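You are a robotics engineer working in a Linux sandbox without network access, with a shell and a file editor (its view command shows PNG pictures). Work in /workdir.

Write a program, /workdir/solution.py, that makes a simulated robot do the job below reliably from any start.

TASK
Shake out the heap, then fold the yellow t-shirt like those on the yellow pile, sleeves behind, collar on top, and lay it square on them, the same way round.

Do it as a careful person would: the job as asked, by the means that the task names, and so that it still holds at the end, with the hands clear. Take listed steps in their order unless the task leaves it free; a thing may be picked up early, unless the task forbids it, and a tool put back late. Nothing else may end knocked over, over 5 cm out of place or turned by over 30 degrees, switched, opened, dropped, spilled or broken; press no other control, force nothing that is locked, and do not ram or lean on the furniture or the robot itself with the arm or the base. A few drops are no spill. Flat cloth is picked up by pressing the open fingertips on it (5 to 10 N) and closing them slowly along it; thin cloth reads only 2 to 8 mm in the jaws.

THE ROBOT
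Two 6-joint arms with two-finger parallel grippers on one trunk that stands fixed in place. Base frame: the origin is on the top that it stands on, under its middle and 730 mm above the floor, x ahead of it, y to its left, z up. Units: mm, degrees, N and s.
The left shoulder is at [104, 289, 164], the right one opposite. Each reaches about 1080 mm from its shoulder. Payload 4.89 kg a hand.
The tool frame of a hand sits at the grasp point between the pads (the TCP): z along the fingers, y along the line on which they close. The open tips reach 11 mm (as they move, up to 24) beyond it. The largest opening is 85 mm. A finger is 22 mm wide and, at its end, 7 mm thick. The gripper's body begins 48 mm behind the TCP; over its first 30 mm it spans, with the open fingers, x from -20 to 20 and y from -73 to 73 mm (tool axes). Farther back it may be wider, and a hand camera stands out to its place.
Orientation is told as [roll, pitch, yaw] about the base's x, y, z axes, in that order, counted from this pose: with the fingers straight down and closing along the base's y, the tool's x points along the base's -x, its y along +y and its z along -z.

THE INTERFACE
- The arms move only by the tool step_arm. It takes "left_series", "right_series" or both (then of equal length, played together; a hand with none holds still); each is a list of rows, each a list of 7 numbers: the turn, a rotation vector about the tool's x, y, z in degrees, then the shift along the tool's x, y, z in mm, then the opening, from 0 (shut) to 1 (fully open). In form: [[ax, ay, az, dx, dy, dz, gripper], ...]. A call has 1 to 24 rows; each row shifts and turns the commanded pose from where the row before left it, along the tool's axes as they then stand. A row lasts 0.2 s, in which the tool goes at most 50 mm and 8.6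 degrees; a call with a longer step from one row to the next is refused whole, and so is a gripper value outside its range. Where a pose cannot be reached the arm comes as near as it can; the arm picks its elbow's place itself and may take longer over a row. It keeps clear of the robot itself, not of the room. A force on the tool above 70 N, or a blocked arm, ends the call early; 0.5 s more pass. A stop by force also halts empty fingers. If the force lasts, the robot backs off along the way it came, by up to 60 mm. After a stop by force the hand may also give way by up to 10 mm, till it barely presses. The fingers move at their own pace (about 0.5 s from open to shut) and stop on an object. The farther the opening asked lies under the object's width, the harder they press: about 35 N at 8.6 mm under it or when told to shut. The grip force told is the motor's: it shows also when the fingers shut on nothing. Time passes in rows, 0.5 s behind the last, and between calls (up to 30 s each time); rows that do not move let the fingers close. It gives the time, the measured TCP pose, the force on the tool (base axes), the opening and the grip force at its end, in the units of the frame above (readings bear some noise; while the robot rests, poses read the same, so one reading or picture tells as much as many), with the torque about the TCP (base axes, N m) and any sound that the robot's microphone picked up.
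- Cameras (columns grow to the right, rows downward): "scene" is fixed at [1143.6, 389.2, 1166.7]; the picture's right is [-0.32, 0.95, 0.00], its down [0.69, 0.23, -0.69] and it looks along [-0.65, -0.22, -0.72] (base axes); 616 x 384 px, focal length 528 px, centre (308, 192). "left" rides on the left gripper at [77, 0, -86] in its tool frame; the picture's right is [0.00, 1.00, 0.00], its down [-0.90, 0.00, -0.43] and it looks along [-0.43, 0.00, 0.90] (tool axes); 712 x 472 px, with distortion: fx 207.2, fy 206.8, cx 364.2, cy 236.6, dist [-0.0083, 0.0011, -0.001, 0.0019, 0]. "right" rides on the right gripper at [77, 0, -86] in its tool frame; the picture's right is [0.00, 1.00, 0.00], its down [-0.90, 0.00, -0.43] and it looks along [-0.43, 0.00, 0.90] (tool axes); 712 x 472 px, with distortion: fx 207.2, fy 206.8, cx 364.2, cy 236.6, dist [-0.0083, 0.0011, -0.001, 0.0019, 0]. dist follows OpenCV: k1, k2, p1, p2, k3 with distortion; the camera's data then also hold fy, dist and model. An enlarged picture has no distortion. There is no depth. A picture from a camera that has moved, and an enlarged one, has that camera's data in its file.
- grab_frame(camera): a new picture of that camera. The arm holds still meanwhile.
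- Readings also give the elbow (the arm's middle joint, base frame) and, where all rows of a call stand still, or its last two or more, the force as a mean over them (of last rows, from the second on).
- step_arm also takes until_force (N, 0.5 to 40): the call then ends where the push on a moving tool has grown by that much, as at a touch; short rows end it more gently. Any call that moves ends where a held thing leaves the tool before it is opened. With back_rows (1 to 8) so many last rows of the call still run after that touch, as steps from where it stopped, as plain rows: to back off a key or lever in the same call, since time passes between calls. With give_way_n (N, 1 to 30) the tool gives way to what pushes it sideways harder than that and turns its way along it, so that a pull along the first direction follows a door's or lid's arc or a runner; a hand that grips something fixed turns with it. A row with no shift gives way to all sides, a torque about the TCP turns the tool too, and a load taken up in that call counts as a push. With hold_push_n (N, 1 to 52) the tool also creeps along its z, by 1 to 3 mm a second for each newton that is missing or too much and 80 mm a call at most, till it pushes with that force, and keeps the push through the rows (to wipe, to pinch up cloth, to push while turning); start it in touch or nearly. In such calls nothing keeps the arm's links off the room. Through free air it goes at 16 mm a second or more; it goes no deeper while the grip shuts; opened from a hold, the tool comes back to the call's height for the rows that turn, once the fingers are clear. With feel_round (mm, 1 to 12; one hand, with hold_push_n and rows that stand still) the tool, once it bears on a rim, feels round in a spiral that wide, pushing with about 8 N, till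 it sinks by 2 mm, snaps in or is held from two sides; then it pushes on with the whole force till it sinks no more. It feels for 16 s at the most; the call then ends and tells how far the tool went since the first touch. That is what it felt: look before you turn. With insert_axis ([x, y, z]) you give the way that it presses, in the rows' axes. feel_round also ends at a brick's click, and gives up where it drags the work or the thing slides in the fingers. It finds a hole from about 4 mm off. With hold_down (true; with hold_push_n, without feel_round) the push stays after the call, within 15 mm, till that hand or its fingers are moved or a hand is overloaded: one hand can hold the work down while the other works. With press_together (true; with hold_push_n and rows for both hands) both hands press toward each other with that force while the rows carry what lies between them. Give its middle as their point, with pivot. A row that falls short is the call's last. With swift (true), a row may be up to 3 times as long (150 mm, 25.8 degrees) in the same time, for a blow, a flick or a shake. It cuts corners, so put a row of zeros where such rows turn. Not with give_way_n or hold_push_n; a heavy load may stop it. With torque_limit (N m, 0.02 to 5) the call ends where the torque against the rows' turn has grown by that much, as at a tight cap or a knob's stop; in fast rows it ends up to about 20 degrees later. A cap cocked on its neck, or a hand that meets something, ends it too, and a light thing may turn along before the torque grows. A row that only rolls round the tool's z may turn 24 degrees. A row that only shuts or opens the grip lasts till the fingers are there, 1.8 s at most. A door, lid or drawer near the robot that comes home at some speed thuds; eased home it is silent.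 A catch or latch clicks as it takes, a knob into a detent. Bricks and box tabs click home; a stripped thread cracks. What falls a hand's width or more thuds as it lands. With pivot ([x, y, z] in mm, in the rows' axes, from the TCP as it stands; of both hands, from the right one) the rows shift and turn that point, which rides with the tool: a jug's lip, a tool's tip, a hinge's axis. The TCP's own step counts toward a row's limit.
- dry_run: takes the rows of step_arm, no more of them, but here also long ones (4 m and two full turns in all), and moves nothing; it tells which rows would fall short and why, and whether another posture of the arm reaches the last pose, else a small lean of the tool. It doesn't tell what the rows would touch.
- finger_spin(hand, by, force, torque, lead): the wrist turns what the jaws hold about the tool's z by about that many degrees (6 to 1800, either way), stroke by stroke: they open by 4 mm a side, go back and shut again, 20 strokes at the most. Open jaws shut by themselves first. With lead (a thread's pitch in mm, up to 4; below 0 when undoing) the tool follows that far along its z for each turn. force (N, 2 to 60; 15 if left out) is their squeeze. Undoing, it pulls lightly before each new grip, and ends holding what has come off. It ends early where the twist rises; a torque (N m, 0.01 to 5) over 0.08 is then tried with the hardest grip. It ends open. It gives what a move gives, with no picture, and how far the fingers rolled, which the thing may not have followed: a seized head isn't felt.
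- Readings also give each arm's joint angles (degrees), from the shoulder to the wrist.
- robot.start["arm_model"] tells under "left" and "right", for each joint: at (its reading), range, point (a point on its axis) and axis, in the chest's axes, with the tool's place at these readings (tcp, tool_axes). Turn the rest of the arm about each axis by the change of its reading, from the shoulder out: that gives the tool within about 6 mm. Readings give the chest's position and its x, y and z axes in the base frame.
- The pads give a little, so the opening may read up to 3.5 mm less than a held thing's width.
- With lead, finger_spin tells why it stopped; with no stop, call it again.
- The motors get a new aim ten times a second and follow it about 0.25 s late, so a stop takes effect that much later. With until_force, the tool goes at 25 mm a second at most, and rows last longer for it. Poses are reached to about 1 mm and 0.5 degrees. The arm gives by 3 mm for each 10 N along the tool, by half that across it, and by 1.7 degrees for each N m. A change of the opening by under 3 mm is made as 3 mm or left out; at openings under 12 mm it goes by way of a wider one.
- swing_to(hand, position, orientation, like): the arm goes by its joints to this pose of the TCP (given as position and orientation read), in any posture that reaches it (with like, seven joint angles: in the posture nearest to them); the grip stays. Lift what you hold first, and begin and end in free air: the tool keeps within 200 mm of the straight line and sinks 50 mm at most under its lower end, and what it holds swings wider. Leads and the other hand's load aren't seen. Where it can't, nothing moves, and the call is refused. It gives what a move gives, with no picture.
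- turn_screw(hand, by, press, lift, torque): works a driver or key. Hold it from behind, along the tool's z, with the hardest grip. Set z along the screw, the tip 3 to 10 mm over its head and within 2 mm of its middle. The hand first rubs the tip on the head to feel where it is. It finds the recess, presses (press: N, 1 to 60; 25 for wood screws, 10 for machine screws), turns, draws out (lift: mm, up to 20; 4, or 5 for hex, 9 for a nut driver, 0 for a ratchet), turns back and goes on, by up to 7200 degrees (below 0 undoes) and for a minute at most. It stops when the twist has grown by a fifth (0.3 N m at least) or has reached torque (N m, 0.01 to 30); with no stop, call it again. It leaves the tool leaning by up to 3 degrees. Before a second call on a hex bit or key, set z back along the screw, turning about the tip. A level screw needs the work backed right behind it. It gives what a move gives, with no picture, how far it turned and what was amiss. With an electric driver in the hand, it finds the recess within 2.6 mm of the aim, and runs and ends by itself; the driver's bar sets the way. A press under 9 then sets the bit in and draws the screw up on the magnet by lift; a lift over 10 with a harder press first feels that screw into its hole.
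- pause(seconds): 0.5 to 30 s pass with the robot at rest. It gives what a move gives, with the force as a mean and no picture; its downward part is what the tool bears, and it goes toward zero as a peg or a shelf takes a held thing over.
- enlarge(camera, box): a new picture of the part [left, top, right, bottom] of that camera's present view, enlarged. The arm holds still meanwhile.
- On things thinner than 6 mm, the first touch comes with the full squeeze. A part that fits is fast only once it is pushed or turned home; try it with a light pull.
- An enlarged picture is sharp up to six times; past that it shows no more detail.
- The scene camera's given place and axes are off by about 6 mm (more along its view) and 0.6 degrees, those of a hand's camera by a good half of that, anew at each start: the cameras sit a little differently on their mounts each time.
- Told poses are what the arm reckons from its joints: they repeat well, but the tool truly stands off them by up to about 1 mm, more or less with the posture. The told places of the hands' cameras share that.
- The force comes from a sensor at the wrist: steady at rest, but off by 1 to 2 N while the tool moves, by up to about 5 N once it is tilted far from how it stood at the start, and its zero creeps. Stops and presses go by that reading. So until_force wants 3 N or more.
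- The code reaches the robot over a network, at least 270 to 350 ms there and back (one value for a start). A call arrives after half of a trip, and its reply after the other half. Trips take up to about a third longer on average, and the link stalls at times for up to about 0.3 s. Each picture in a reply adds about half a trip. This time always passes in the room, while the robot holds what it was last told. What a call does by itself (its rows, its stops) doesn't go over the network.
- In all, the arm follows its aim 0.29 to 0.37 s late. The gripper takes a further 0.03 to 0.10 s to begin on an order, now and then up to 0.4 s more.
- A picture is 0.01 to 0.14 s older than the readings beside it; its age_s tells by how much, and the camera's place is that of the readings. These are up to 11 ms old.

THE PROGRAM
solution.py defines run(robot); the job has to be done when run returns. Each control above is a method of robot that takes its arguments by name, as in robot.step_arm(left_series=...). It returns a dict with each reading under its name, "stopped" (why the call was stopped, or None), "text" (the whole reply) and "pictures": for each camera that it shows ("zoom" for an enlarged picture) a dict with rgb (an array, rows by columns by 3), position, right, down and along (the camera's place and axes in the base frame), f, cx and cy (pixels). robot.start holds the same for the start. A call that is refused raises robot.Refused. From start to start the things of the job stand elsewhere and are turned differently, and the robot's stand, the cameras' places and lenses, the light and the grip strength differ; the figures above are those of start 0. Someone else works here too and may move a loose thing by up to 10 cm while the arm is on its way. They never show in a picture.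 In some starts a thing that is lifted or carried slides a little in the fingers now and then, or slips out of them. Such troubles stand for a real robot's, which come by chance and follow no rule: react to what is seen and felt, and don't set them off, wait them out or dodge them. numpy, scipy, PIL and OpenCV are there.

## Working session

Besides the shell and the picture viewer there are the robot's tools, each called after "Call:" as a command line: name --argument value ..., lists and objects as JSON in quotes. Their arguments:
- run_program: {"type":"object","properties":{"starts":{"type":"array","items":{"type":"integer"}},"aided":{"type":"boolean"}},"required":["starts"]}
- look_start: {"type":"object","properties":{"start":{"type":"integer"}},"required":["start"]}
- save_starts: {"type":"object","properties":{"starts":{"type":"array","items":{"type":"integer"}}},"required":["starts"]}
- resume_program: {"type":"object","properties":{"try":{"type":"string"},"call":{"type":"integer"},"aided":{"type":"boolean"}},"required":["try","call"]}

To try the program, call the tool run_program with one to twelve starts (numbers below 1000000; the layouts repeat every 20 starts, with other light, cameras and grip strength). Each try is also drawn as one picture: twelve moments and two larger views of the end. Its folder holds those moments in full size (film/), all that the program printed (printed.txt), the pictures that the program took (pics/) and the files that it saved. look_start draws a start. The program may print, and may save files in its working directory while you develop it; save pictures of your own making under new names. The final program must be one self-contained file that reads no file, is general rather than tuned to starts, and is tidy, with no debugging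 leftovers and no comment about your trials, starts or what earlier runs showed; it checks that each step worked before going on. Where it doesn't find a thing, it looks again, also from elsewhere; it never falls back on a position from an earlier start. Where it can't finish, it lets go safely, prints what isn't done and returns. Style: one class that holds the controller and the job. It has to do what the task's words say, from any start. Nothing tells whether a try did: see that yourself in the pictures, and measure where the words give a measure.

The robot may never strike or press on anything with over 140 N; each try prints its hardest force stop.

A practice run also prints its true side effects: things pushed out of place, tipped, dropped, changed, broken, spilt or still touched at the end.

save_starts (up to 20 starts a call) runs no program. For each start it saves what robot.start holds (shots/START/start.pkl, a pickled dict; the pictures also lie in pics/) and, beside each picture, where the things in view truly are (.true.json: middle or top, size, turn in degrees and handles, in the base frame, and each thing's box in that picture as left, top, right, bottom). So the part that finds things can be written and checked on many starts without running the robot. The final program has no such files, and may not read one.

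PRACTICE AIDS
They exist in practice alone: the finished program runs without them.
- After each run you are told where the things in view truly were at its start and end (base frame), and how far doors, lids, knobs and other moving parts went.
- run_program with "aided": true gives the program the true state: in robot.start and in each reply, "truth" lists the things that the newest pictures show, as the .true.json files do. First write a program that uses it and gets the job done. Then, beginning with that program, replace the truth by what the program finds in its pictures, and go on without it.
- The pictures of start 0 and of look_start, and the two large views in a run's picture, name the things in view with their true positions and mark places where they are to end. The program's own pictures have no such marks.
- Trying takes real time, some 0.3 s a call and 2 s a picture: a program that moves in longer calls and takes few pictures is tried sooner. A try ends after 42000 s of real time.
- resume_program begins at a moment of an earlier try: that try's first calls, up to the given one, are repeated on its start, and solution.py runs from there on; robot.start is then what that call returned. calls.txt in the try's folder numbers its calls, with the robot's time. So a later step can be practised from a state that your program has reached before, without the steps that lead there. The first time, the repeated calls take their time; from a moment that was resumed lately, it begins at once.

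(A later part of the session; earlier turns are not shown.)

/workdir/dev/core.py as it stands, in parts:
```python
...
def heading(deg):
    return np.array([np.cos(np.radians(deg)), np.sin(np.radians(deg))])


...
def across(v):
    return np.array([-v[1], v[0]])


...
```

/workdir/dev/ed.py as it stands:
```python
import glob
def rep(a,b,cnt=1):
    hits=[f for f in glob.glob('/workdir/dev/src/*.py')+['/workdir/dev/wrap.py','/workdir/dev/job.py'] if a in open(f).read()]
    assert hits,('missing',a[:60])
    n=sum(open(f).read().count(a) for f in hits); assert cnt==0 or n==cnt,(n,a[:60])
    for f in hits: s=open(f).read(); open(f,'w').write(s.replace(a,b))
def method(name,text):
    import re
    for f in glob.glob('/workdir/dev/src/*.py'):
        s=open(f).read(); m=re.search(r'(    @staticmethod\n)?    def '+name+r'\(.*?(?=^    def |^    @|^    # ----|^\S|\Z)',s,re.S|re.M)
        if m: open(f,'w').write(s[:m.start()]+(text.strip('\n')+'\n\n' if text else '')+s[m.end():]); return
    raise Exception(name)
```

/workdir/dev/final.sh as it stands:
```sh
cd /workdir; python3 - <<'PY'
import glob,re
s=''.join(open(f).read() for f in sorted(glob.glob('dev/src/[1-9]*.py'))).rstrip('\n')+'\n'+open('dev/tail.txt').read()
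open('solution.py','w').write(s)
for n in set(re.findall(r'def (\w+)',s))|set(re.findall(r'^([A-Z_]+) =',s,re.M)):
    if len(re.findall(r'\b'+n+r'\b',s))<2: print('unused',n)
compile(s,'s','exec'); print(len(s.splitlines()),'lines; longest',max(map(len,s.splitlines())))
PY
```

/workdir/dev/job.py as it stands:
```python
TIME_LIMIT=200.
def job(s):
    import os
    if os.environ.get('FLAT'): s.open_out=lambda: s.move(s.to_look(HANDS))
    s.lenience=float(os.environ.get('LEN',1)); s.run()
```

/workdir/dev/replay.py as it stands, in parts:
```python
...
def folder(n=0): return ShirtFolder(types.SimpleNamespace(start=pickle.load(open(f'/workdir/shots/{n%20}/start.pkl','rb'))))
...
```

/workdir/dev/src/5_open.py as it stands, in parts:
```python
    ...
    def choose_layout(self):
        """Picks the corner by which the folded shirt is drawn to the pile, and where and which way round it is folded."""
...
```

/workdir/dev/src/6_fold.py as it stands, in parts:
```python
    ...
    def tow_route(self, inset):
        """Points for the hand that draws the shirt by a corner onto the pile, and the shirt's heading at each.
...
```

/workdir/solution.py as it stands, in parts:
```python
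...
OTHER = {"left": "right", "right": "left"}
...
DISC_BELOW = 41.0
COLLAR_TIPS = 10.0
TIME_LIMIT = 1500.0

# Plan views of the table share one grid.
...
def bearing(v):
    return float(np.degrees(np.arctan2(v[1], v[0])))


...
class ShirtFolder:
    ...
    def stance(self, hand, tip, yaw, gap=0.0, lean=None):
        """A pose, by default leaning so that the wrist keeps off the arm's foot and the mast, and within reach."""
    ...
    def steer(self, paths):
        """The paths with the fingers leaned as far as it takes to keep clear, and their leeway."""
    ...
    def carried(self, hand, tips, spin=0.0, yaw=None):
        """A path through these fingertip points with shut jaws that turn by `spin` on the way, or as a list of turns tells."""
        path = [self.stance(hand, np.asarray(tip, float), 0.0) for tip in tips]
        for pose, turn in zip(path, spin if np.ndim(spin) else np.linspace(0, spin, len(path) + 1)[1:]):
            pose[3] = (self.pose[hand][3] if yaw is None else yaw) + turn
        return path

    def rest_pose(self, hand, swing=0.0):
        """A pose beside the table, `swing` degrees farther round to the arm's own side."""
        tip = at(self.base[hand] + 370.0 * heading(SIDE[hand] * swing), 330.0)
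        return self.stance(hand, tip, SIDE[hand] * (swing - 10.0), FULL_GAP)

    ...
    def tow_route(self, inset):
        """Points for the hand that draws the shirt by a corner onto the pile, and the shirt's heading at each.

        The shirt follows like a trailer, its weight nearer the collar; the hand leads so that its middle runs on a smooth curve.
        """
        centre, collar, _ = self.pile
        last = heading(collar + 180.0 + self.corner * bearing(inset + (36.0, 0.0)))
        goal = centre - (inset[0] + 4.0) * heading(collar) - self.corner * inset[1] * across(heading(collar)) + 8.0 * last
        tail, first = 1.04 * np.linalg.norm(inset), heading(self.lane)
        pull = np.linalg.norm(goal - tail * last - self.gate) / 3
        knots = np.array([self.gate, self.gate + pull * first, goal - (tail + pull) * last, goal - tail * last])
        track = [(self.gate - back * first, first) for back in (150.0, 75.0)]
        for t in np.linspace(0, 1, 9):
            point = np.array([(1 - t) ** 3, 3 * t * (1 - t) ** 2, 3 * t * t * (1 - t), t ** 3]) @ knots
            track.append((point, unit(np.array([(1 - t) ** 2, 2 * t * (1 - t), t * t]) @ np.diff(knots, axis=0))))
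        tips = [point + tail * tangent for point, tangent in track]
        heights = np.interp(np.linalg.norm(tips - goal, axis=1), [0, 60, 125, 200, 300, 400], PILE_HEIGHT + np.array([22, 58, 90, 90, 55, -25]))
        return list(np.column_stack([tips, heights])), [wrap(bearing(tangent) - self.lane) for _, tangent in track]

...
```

View /workdir/pics/a.png

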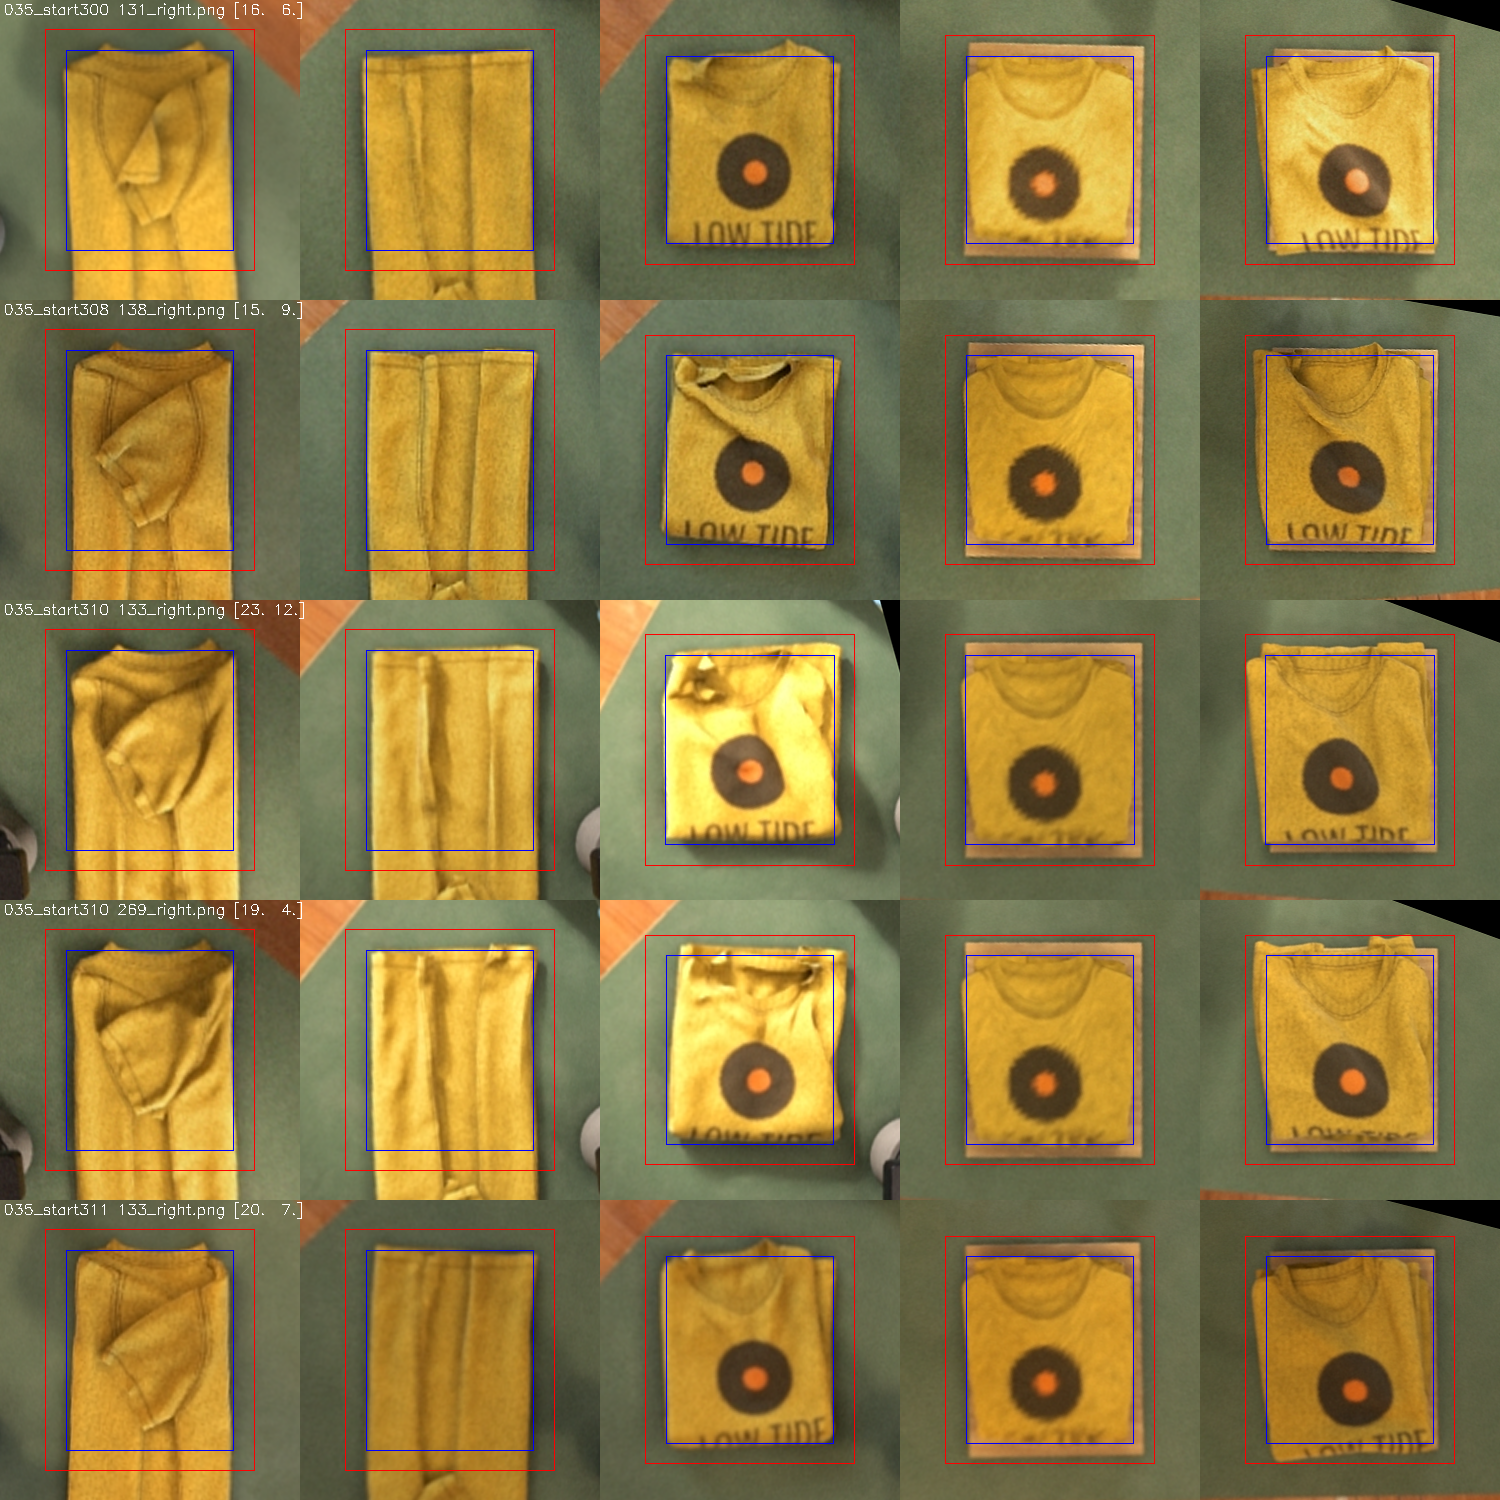

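View /workdir/pics/b.png

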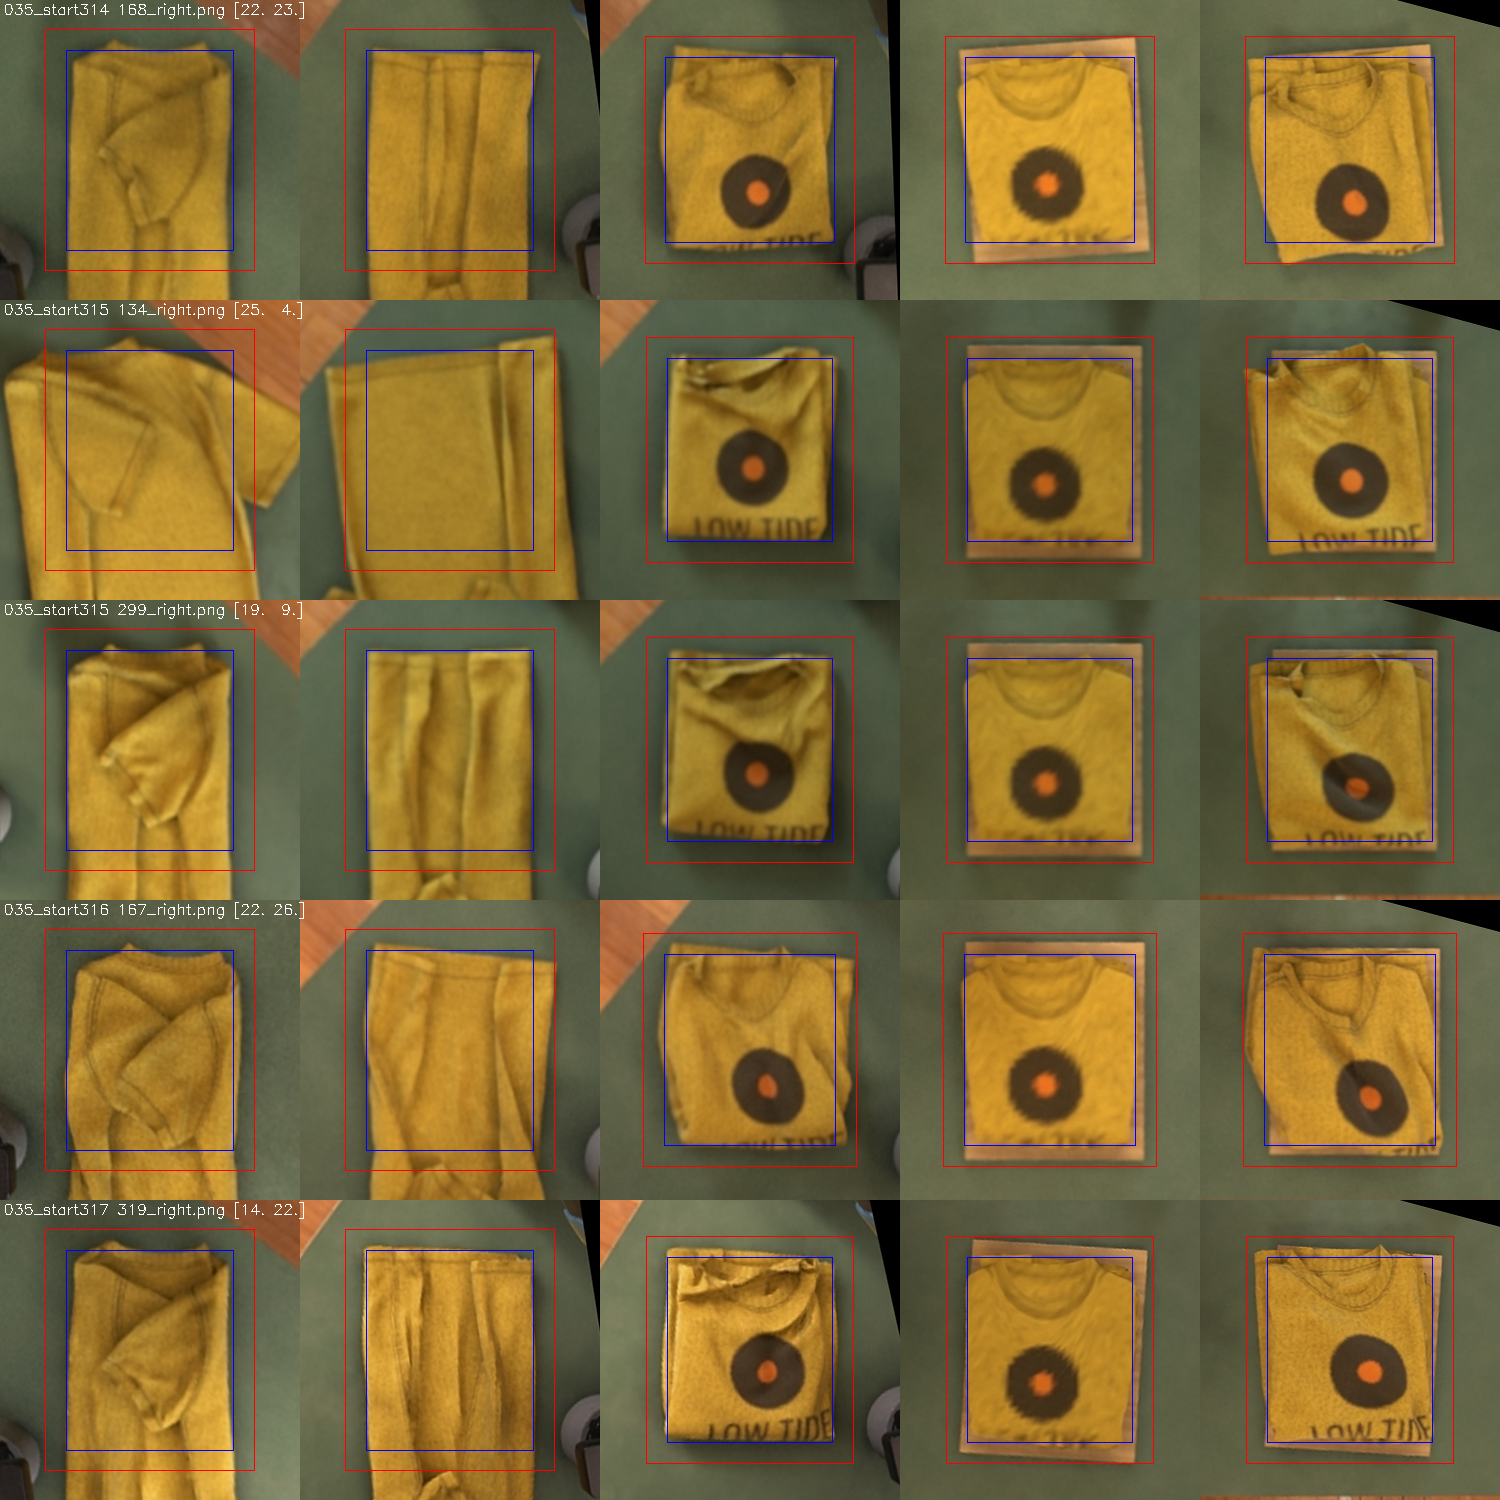

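View /workdir/pics/c.png

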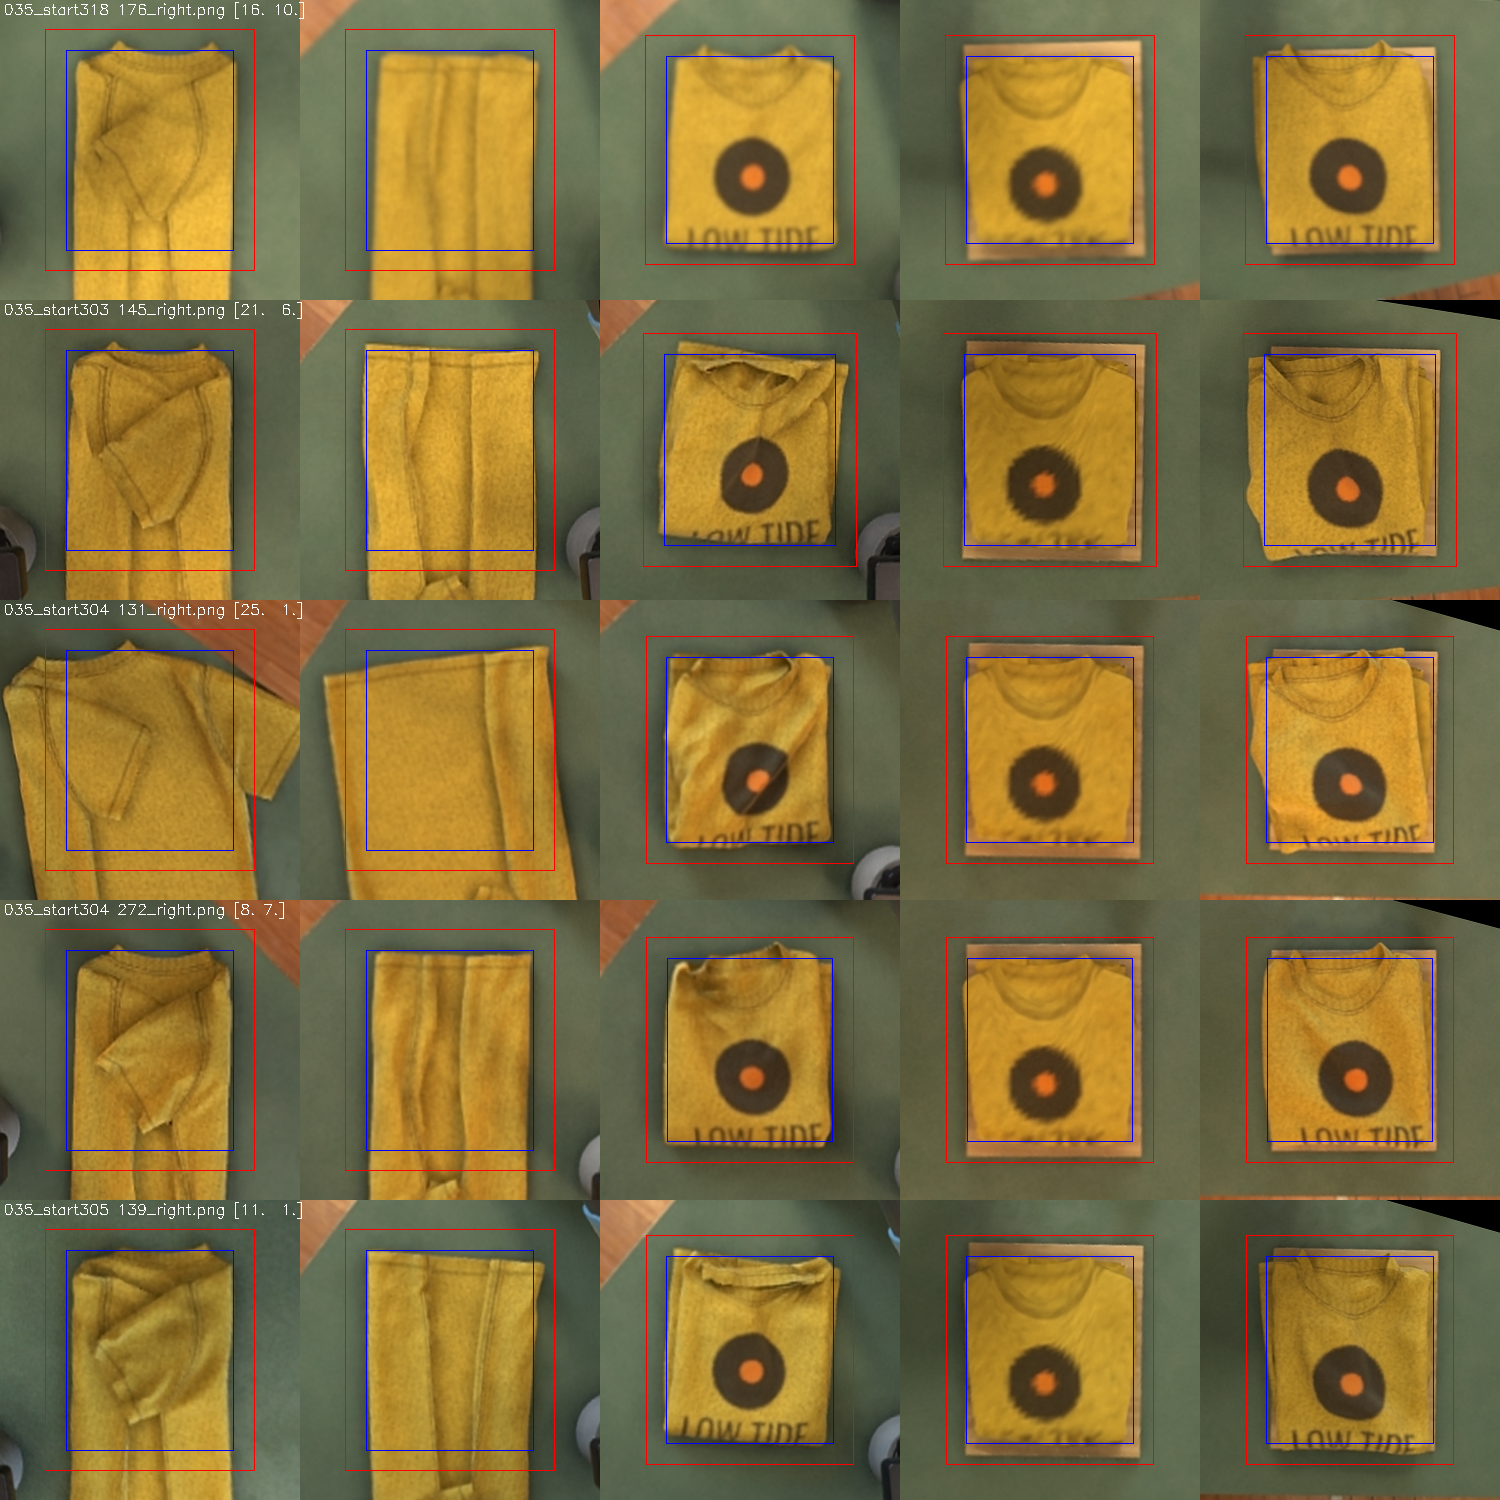

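```bash
cd /workdir/dev; cat > bias.py <<'E'
from replay import *
# start, middle, hem1, hem2, neck, pile top middle, yaw
T=[(300,(-459,-283),(-339,-314),(-402,-382),(-370,-362),(-454,-293),-134),
(308,(-352,-196),(-250,-261),(-314,-322),(-269,-282),(-363,-208),-140),
(310,(-477,-254),(-357,-310),(-395,-365),(-387,-323),(-485,-258),-129),
(311,(-387,-202),(-283,-256),(-319,-297),(-287,-267),(-384,-222),-134),
(314,(-488,-234),(-368,-293),(-414,-350),(-395,-299),(-484,-257),-130),
(315,(-450,-273),(-321,-307),(-392,-381),(-360,-350),(-457,-292),-134),
(316,(-426,-171),(-260,-200),(-393,-311),(-323,-235),(-419,-187),-134),
(317,(-470,-234),(-332,-268),(-422,-345),(-386,-306),(-476,-241),-137),
(318,(-362,-208),(-266,-284),(-314,-314),(-293,-299),(-367,-214),-145),
(303,(-375,-125),(-260,-186),(-329,-237),(-282,-206),(-380,-148),-141),
(304,(-454,-283),(-350,-344),(-400,-388),(-363,-360),(-457,-293),-134),
(305,(-427,-178),(-319,-235),(-385,-290),(-335,-257),(-419,-187),-134)]
R=[]
for n,m,a,b,k,c,y in T:
    u=heading(y+90); A=np.array([across(u),u]); f=lambda p:A@(np.array(p,float)-c)
    R.append([*f(m),*f(np.mean([a,b],0)),*f(k)]); print(n,np.round(R[-1]))
print('mean (left,along): middle, hem, neck',np.round(np.mean(R,0),1),np.round(np.std(R,0),1))
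for pile,car in (((-148,515,-136,204,225),'left'),((-456,-294,-45,200,224),'right'),((-380,-144,-51,200,224),'right')):
    F=folder(0); F.pile=(np.array(pile[:2],float),float(pile[2]),np.array(pile[3:],float)); F.carrier=car; F.table=np.array([[-224.0, -888.0], [610.0, -54.0], [50.0, 506.0], [-784.0, -328.0]]); F.choose_layout()
    t,b=F.tow_route(np.array([82.,79.])); print(car,F.corner,round(F.lane),np.round(b),np.round(t).tolist())
E
python3 bias.py; for d in ../runs/03[2]* ../runs/025*; do echo -n "$(basename $d):$(ls $d/pics 2>/dev/null | wc -l) "; done
```

```text
300 [  4. -11.  18.  98.   9. 108.]
308 [ 16.  -2.   8. 116.  24. 117.]
310 [  8.   4.   7. 135.  11. 117.]
311 [ 12. -16.  18.  98.  35. 101.]
314 [ 15. -18.  10. 113.  25.  95.]
315 [ 19.  -8.  32. 108.  26. 110.]
316 [  7. -16.  15. 114.  32. 102.]
317 [  9.  -1.  28. 115.  21. 109.]
318 [  8.  -2.  14. 114.  12. 112.]
303 [ 18. -15.  26. 103.  40. 107.]
304 [  9.  -5.   4. 110.  17. 114.]
305 [  1. -12.  -8. 101.   8. 109.]
mean (left,along): middle, hem, neck [ 10.5  -8.5  14.6 110.4  21.7 108.5] [ 5.4  6.8 10.7  9.8 10.1  6.3]
left 1.0 172 [  0.   0.   0. -18. -32. -43. -53. -62. -71. -81. -94.] [[59.0, 191.0, 25.0], [-15.0, 201.0, 25.0], [-89.0, 212.0, 25.0], [-124.0, 261.0, 42.0], [-149.0, 313.0, 84.0], [-169.0, 367.0, 114.0], [-183.0, 423.0, 133.0], [-189.0, 481.0, 140.0], [-186.0, 539.0, 133.0], [-171.0, 593.0, 106.0], [-139.0, 639.0, 72.0]]
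right 1.0 -172 [  0.   0.   0.   7.  11.  13.  12.   9.   2.  -7. -19.] [[59.0, -191.0, 25.0], [-15.0, -201.0, 25.0], [-89.0, -212.0, 25.0], [-149.0, -239.0, 25.0], [-208.0, -267.0, 46.0], [-268.0, -293.0, 95.0], [-330.0, -315.0, 122.0], [-393.0, -329.0, 140.0], [-458.0, -331.0, 140.0], [-521.0, -318.0, 111.0], [-581.0, -287.0, 72.0]]
right 1.0 -172 [  0.   0.   0.  -3.  -7. -10. -13. -16. -19. -22. -25.] [[59.0, -191.0, 25.0], [-15.0, -201.0, 25.0], [-89.0, -212.0, 25.0], [-142.0, -211.0, 48.0], [-195.0, -207.0, 90.0], [-248.0, -200.0, 117.0], [-301.0, -190.0, 136.0], [-353.0, -177.0, 140.0], [-404.0, -162.0, 131.0], [-454.0, -145.0, 104.0], [-503.0, -125.0, 72.0]]
032_start200:0 032_start201:0 032_start202:0 032_start203:0 032_start204:0 032_start205:0 032_start206:0 032_start207:0 032_start209:0 032_start212:0 032_start213:0 032_start219:0 025_start108:0 025_start109:0 025_start110:0 025_start111:0 025_start112:0 025_start113:0 025_start114:0 025_start115:0 025_start116:0 025_start117:0 025_start118:0 025_start127:0 
```

```bash
cd /workdir/dev; cat > tow_check.py <<'E'
from replay import *
for pile,car in (((-148,515,-136),'left'),((-190,470,-128),'left'),((-456,-294,-45),'right'),((-380,-144,-51),'right'),((-483,-259,-40),'right'),((-369,-222,-58),'right'),((-418,-190,-45),'right')):
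    F=folder(0); F.pile=(np.array(pile[:2],float),float(pile[2]),np.array([200.,224])); F.carrier=car; F.table=np.array([[-224.0, -888.0], [610.0, -54.0], [50.0, 506.0], [-784.0, -328.0]]); F.choose_layout()
    t,b=F.tow_route(np.array([82.,79.])); out=[]
    for yaw in np.array([-90,90,-270,270])+F.lane-39:
        F.pose[OTHER[car]]=F.rest_pose(OTHER[car]); F.pose[car]=F.stance(car,t[0],0.); F.pose[car][3]=yaw
        out.append(round(F.steer({car:F.carried(car,t,b)})[1]))
    print(pile,round(b[-1]),np.round(t[-5:])[:,:2].tolist(),out)
E
python3 tow_check.py; python3 - <<'E'
from ed import *
rep('''self.corner * bearing(inset + (36.0, 0.0)))''','''self.corner * (bearing(inset + (36.0, 0.0)) - TOW_LAG))''')
rep('''COLLAR_TIPS = 10.0
''','''COLLAR_TIPS = 10.0
TOW_LAG = 8.0
''')
rep('''the hand leads so that its middle runs on a smooth curve.
''','''the hand leads so that its middle runs on a smooth curve.
        The curve turns TOW_LAG degrees farther at its end, as the cloth lags in a bend.
''')
E
echo; python3 tow_check.py; sh final.sh; cp ../solution.py final_036.py; diff final_035.py final_036.py
```

```text
(-148, 515, -136) -94 [[-183.0, 423.0], [-189.0, 481.0], [-186.0, 539.0], [-171.0, 593.0], [-139.0, 639.0]] [-41, -463, 9, -1003]
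(-190, 470, -128) -86 [[-215.0, 387.0], [-231.0, 439.0], [-235.0, 493.0], [-225.0, 547.0], [-199.0, 594.0]] [15, -464, 15, -1004]
(-456, -294, -45) -19 [[-330.0, -315.0], [-393.0, -329.0], [-458.0, -331.0], [-521.0, -318.0], [-581.0, -287.0]] [-822, -282, -1362, 15]
(-380, -144, -51) -25 [[-301.0, -190.0], [-353.0, -177.0], [-404.0, -162.0], [-454.0, -145.0], [-503.0, -125.0]] [-794, -254, -1334, 15]
(-483, -259, -40) -14 [[-346.0, -278.0], [-412.0, -287.0], [-478.0, -288.0], [-543.0, -281.0], [-608.0, -263.0]] [-808, -268, -1348, 15]
(-369, -222, -58) -32 [[-296.0, -269.0], [-350.0, -268.0], [-402.0, -255.0], [-449.0, -228.0], [-489.0, -188.0]] [-819, -279, -1359, 15]
(-418, -190, -45) -19 [[-318.0, -226.0], [-375.0, -222.0], [-432.0, -214.0], [-488.0, -201.0], [-543.0, -183.0]] [-796, -256, -1336, 15]

(-148, 515, -136) -102 [[-204.0, 423.0], [-213.0, 483.0], [-208.0, 543.0], [-184.0, 598.0], [-138.0, 639.0]] [15, -466, 15, -1006]
(-190, 470, -128) -94 [[-236.0, 383.0], [-254.0, 438.0], [-257.0, 495.0], [-239.0, 549.0], [-198.0, 594.0]] [15, -468, 15, -1008]
(-456, -294, -45) -27 [[-332.0, -338.0], [-397.0, -354.0], [-463.0, -354.0], [-526.0, -332.0], [-580.0, -286.0]] [-845, -305, -1385, 15]
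(-380, -144, -51) -33 [[-307.0, -214.0], [-360.0, -203.0], [-412.0, -184.0], [-460.0, -158.0], [-503.0, -123.0]] [-814, -274, -1354, 15]
(-483, -259, -40) -22 [[-347.0, -303.0], [-414.0, -313.0], [-481.0, -312.0], [-547.0, -295.0], [-607.0, -262.0]] [-830, -290, -1370, 15]
(-369, -222, -58) -40 [[-302.0, -290.0], [-358.0, -291.0], [-411.0, -276.0], [-457.0, -240.0], [-488.0, -187.0]] [-841, -301, -1381, 15]
(-418, -190, -45) -27 [[-321.0, -251.0], [-380.0, -248.0], [-437.0, -237.0], [-492.0, -215.0], [-542.0, -182.0]] [-816, -276, -1356, 15]
unused __init__
1169 lines; longest 178
32a33
> TOW_LAG = 8.0
1027a1029
>         The curve turns TOW_LAG degrees farther at its end, as the cloth lags in a bend.
1030c1032
<         last = heading(collar + 180.0 + self.corner * bearing(inset + (36.0, 0.0)))
---
>         last = heading(collar + 180.0 + self.corner * (bearing(inset + (36.0, 0.0)) - TOW_LAG))
```

Call:
run_program --starts '[407,409,401,402,403,406,411,412,413,414,416,419]'

```text
start 407: the program ran to its end; ended at 1518 s after 695 calls; force stops 0; side effects: none; picture: runs/036_start407/film.png
truly, at the start (base frame, mm): yellow band t-shirt middle [180.0, -155.0, 35.0], its own corners (two of the hem, then the upper outer ends) [[110.0, -115.0, 2.0], [186.0, -133.0, 1.0], [150.0, -251.0, 1.0], [159.0, -63.0, 3.0]], the middle of its top edge [239.0, -244.0, 2.0], 17% lying open
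truly, at the end (base frame, mm): yellow band t-shirt middle [-225.0, 528.0, 65.0], its own corners (two of the hem, then the upper outer ends) [[-282.0, 425.0, 58.0], [-338.0, 508.0, 58.0], [-210.0, 493.0, 76.0], [-179.0, 507.0, 63.0]], the middle of its top edge [-313.0, 448.0, 61.0], 24% lying open; folded yellow band t-shirt middle [-218.0, 512.0, 40.0], turned 137.0 degrees; shirt board middle [-220.0, 516.0, 5.0], turned 136.0 degrees; orange cloth middle [-519.0, 350.0, 19.0], its own corners [[-476.0, 441.0, 1.0], [-558.0, 422.0, 1.0], [-513.0, 306.0, 23.0], [-464.0, 366.0, 1.0]], 22% lying open
Setback: the shirt lies up to 43 mm off square on the pile.
Setback: the shirt lies up to 39 mm off square on the pile.
Setback: the cloth's end could not be pinched.
Setback: the shirt lies up to 28 mm off square on the pile.
Setback: the shirt lies up to 30 mm off square on the pile.
Not done: the shirt does not lie neatly folded and square on the pile.

start 409: the program ran to its end; ended at 1528 s after 698 calls; force stops 0; side effects: none; picture: runs/036_start409/film.png
truly, at the start (base frame, mm): yellow band t-shirt middle [213.0, -245.0, 35.0], its own corners (two of the hem, then the upper outer ends) [[151.0, -192.0, 2.0], [223.0, -224.0, 1.0], [166.0, -333.0, 1.0], [209.0, -150.0, 3.0]], the middle of its top edge [254.0, -343.0, 2.0], 17% lying open
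truly, at the end (base frame, mm): yellow band t-shirt middle [-176.0, 522.0, 61.0], its own corners (two of the hem, then the upper outer ends) [[-247.0, 430.0, 46.0], [-287.0, 492.0, 59.0], [-172.0, 456.0, 75.0], [-141.0, 496.0, 59.0]], the middle of its top edge [-261.0, 458.0, 56.0], 25% lying open; folded yellow band t-shirt middle [-144.0, 519.0, 40.0], turned 136.0 degrees; folded yellow band t-shirt middle [-147.0, 523.0, 19.0], turned 135.0 degrees; shirt board middle [-151.0, 520.0, 5.0], turned 136.0 degrees; orange cloth middle [-448.0, 350.0, 19.0], its own corners [[-405.0, 441.0, 1.0], [-487.0, 422.0, 1.0], [-442.0, 306.0, 23.0], [-394.0, 366.0, 1.0]], 22% lying open
Setback: the shirt is not folded to the pile's size.
Setback: the shirt is not folded to the pile's size.
Setback: the shirt lies up to 30 mm off square on the pile.
Setback: some of the cloth sticks out of the fold.
Setback: the shirt did not open.
Setback: the shirt lies up to 32 mm off square on the pile.
Not done: the shirt does not lie neatly folded and square on the pile.

start 401: the program ran to its end; ended at 214 s after 102 calls; force stops 0; side effects: none; picture: runs/036_start401/film.png
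truly, at the start (base frame, mm): yellow band t-shirt middle [352.0, 51.0, 35.0], its own corners (two of the hem, then the upper outer ends) [[293.0, -4.0, 2.0], [332.0, 63.0, 1.0], [434.0, -5.0, 1.0], [257.0, 57.0, 3.0]], the middle of its top edge [453.0, 82.0, 2.0], 17% lying open
truly, at the end (base frame, mm): yellow band t-shirt middle [-462.0, -310.0, 62.0], its own corners (two of the hem, then the upper outer ends) [[-355.0, -375.0, 55.0], [-416.0, -414.0, 57.0], [-406.0, -312.0, 77.0], [-432.0, -255.0, 59.0]], the middle of its top edge [-390.0, -405.0, 60.0], 26% lying open; folded yellow band t-shirt middle [-454.0, -293.0, 40.0], turned -134.0 degrees; folded yellow band t-shirt middle [-462.0, -293.0, 19.0], turned -136.0 degrees; shirt board middle [-460.0, -297.0, 5.0], turned -135.0 degrees
Done: the shirt lies folded on the pile.

start 402: the program ran to its end; ended at 1648 s after 730 calls; force stops 0; side effects: none; picture: runs/036_start402/film.png
truly, at the start (base frame, mm): yellow band t-shirt middle [348.0, 211.0, 35.0], its own corners (two of the hem, then the upper outer ends) [[291.0, 154.0, 2.0], [329.0, 223.0, 1.0], [432.0, 156.0, 1.0], [254.0, 215.0, 3.0]], the middle of its top edge [449.0, 244.0, 2.0], 17% lying open
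truly, at the end (base frame, mm): yellow band t-shirt middle [-344.0, -193.0, 63.0], its own corners (two of the hem, then the upper outer ends) [[-241.0, -280.0, 28.0], [-308.0, -328.0, 37.0], [-287.0, -177.0, 75.0], [-378.0, -164.0, 57.0]], the middle of its top edge [-288.0, -276.0, 63.0], 25% lying open; folded yellow band t-shirt middle [-340.0, -172.0, 40.0], turned -129.0 degrees; folded yellow band t-shirt middle [-346.0, -173.0, 19.0], turned -132.0 degrees; shirt board middle [-342.0, -177.0, 5.0], turned -131.0 degrees
Setback: the shirt lies up to 24 mm off square on the pile.
Setback: the shirt lies up to 25 mm off square on the pile.
Setback: the sides could not be folded in.
Setback: the shirt does not lie open.
Setback: the shirt lies up to 38 mm off square on the pile.
Not done: the shirt does not lie neatly folded and square on the pile.

start 403: the program ran to its end; ended at 1541 s after 693 calls; force stops 0; side effects: none; picture: runs/036_start403/film.png
truly, at the start (base frame, mm): yellow band t-shirt middle [386.0, 165.0, 35.0], its own corners (two of the hem, then the upper outer ends) [[318.0, 121.0, 2.0], [369.0, 181.0, 1.0], [457.0, 94.0, 1.0], [294.0, 189.0, 3.0]], the middle of its top edge [492.0, 176.0, 2.0], 17% lying open
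truly, at the end (base frame, mm): yellow band t-shirt middle [240.0, -46.0, 10.0], its own corners (two of the hem, then the upper outer ends) [[344.0, 58.0, 8.0], [169.0, 159.0, 21.0], [468.0, 4.0, 2.0], [109.0, -251.0, 19.0]], the middle of its top edge [297.0, -224.0, 3.0], 56% lying open
Setback: the shirt lies up to 35 mm off square on the pile.
Setback: the shirt lies up to 24 mm off square on the pile.
Setback: the cloth lies too near the table's edge.
Setback: the sides could not be folded in.
Setback: the shirt lies up to 35 mm off square on the pile.
Setback: the shirt does not lie open.
Not done: the shirt does not lie neatly folded and square on the pile.

start 406: the program ran to its end; ended at 211 s after 101 calls; force stops 0; side effects: none; picture: runs/036_start406/film.png
truly, at the start (base frame, mm): yellow band t-shirt middle [298.0, 10.0, 35.0], its own corners (two of the hem, then the upper outer ends) [[224.0, -24.0, 2.0], [283.0, 28.0, 1.0], [358.0, -70.0, 1.0], [211.0, 46.0, 3.0]], the middle of its top edge [404.0, 6.0, 2.0], 17% lying open
truly, at the end (base frame, mm): yellow band t-shirt middle [-444.0, -303.0, 63.0], its own corners (two of the hem, then the upper outer ends) [[-342.0, -361.0, 56.0], [-385.0, -405.0, 55.0], [-383.0, -281.0, 66.0], [-456.0, -266.0, 59.0]], the middle of its top edge [-363.0, -390.0, 60.0], 24% lying open; folded yellow band t-shirt middle [-444.0, -283.0, 40.0], turned -122.0 degrees; folded yellow band t-shirt middle [-452.0, -285.0, 19.0], turned -125.0 degrees; shirt board middle [-448.0, -288.0, 5.0], turned -124.0 degrees
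Done: the shirt lies folded on the pile.

start 411: the program ran to its end; ended at 216 s after 100 calls; force stops 0; side effects: none; picture: runs/036_start411/film.png
truly, at the start (base frame, mm): yellow band t-shirt middle [320.0, 197.0, 35.0], its own corners (two of the hem, then the upper outer ends) [[246.0, 166.0, 2.0], [307.0, 215.0, 1.0], [377.0, 115.0, 1.0], [234.0, 237.0, 3.0]], the middle of its top edge [426.0, 189.0, 2.0], 17% lying open
truly, at the end (base frame, mm): yellow band t-shirt middle [-379.0, -234.0, 63.0], its own corners (two of the hem, then the upper outer ends) [[-274.0, -299.0, 54.0], [-336.0, -346.0, 56.0], [-320.0, -228.0, 68.0], [-368.0, -207.0, 58.0]], the middle of its top edge [-309.0, -326.0, 60.0], 25% lying open; folded yellow band t-shirt middle [-384.0, -222.0, 40.0], turned -134.0 degrees; folded yellow band t-shirt middle [-392.0, -223.0, 19.0], turned -136.0 degrees; shirt board middle [-389.0, -226.0, 5.0], turned -135.0 degrees
Done: the shirt lies folded on the pile.

start 412: the program ran to its end; ended at 221 s after 102 calls; force stops 0; side effects: none; picture: runs/036_start412/film.png
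truly, at the start (base frame, mm): yellow band t-shirt middle [337.0, 233.0, 35.0], its own corners (two of the hem, then the upper outer ends) [[293.0, 165.0, 2.0], [315.0, 240.0, 1.0], [431.0, 198.0, 1.0], [244.0, 216.0, 3.0]], the middle of its top edge [428.0, 287.0, 2.0], 17% lying open
truly, at the end (base frame, mm): yellow band t-shirt middle [-375.0, -146.0, 63.0], its own corners (two of the hem, then the upper outer ends) [[-294.0, -237.0, 60.0], [-342.0, -258.0, 57.0], [-304.0, -132.0, 69.0], [-347.0, -166.0, 59.0]], the middle of its top edge [-315.0, -240.0, 64.0], 25% lying open; folded yellow band t-shirt middle [-368.0, -139.0, 40.0], turned -143.0 degrees; folded yellow band t-shirt middle [-376.0, -138.0, 19.0], turned -146.0 degrees; shirt board middle [-373.0, -142.0, 5.0], turned -144.0 degrees
Done: the shirt lies folded on the pile.

start 413: the program ran to its end; ended at 221 s after 102 calls; force stops 0; side effects: none; picture: runs/036_start413/film.png
truly, at the start (base frame, mm): yellow band t-shirt middle [269.0, 9.0, 35.0], its own corners (two of the hem, then the upper outer ends) [[201.0, -35.0, 2.0], [252.0, 24.0, 1.0], [340.0, -62.0, 1.0], [177.0, 32.0, 3.0]], the middle of its top edge [375.0, 20.0, 2.0], 17% lying open
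truly, at the end (base frame, mm): yellow band t-shirt middle [-441.0, -291.0, 63.0], its own corners (two of the hem, then the upper outer ends) [[-329.0, -346.0, 52.0], [-404.0, -412.0, 54.0], [-438.0, -305.0, 55.0], [-449.0, -236.0, 61.0]], the middle of its top edge [-365.0, -381.0, 58.0], 26% lying open; folded yellow band t-shirt middle [-440.0, -276.0, 40.0], turned -133.0 degrees; folded yellow band t-shirt middle [-448.0, -277.0, 19.0], turned -135.0 degrees; shirt board middle [-445.0, -281.0, 5.0], turned -134.0 degrees
Done: the shirt lies folded on the pile.

start 414: the program ran to its end; ended at 217 s after 104 calls; force stops 0; side effects: none; picture: runs/036_start414/film.png
truly, at the start (base frame, mm): yellow band t-shirt middle [219.0, 64.0, 35.0], its own corners (two of the hem, then the upper outer ends) [[176.0, -5.0, 2.0], [197.0, 71.0, 1.0], [313.0, 30.0, 1.0], [126.0, 46.0, 3.0]], the middle of its top edge [309.0, 119.0, 2.0], 17% lying open
truly, at the end (base frame, mm): yellow band t-shirt middle [-478.0, -269.0, 62.0], its own corners (two of the hem, then the upper outer ends) [[-371.0, -338.0, 43.0], [-425.0, -384.0, 63.0], [-432.0, -263.0, 79.0], [-469.0, -223.0, 70.0]], the middle of its top edge [-410.0, -349.0, 57.0], 27% lying open; folded yellow band t-shirt middle [-485.0, -256.0, 40.0], turned -130.0 degrees; shirt board middle [-489.0, -261.0, 5.0], turned -131.0 degrees
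Done: the shirt lies folded on the pile.

start 416: the program ran to its end; ended at 348 s after 152 calls; force stops 0; side effects: none; picture: runs/036_start416/film.png
truly, at the start (base frame, mm): yellow band t-shirt middle [350.0, 123.0, 35.0], its own corners (two of the hem, then the upper outer ends) [[273.0, 98.0, 2.0], [337.0, 143.0, 1.0], [400.0, 37.0, 1.0], [267.0, 169.0, 3.0]], the middle of its top edge [455.0, 107.0, 2.0], 17% lying open
truly, at the end (base frame, mm): yellow band t-shirt middle [-413.0, -191.0, 65.0], its own corners (two of the hem, then the upper outer ends) [[-303.0, -261.0, 45.0], [-368.0, -311.0, 55.0], [-349.0, -172.0, 78.0], [-450.0, -168.0, 55.0]], the middle of its top edge [-338.0, -270.0, 62.0], 25% lying open; folded yellow band t-shirt middle [-419.0, -187.0, 40.0], turned -134.0 degrees; folded yellow band t-shirt middle [-427.0, -187.0, 19.0], turned -136.0 degrees; shirt board middle [-424.0, -191.0, 5.0], turned -135.0 degrees
Done: the shirt lies folded on the pile.

start 419: the program ran to its end; ended at 218 s after 102 calls; force stops 0; side effects: none; picture: runs/036_start419/film.png
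truly, at the start (base frame, mm): yellow band t-shirt middle [274.0, 18.0, 35.0], its own corners (two of the hem, then the upper outer ends) [[238.0, -55.0, 2.0], [251.0, 22.0, 1.0], [371.0, -6.0, 1.0], [183.0, -9.0, 3.0]], the middle of its top edge [358.0, 83.0, 2.0], 18% lying open
truly, at the end (base frame, mm): yellow band t-shirt middle [-453.0, -304.0, 63.0], its own corners (two of the hem, then the upper outer ends) [[-349.0, -370.0, 53.0], [-407.0, -427.0, 52.0], [-400.0, -294.0, 68.0], [-439.0, -224.0, 66.0]], the middle of its top edge [-378.0, -396.0, 56.0], 27% lying open; folded yellow band t-shirt middle [-454.0, -293.0, 40.0], turned -134.0 degrees; folded yellow band t-shirt middle [-462.0, -293.0, 19.0], turned -136.0 degrees; shirt board middle [-460.0, -297.0, 5.0], turned -135.0 degrees
Done: the shirt lies folded on the pile.
```

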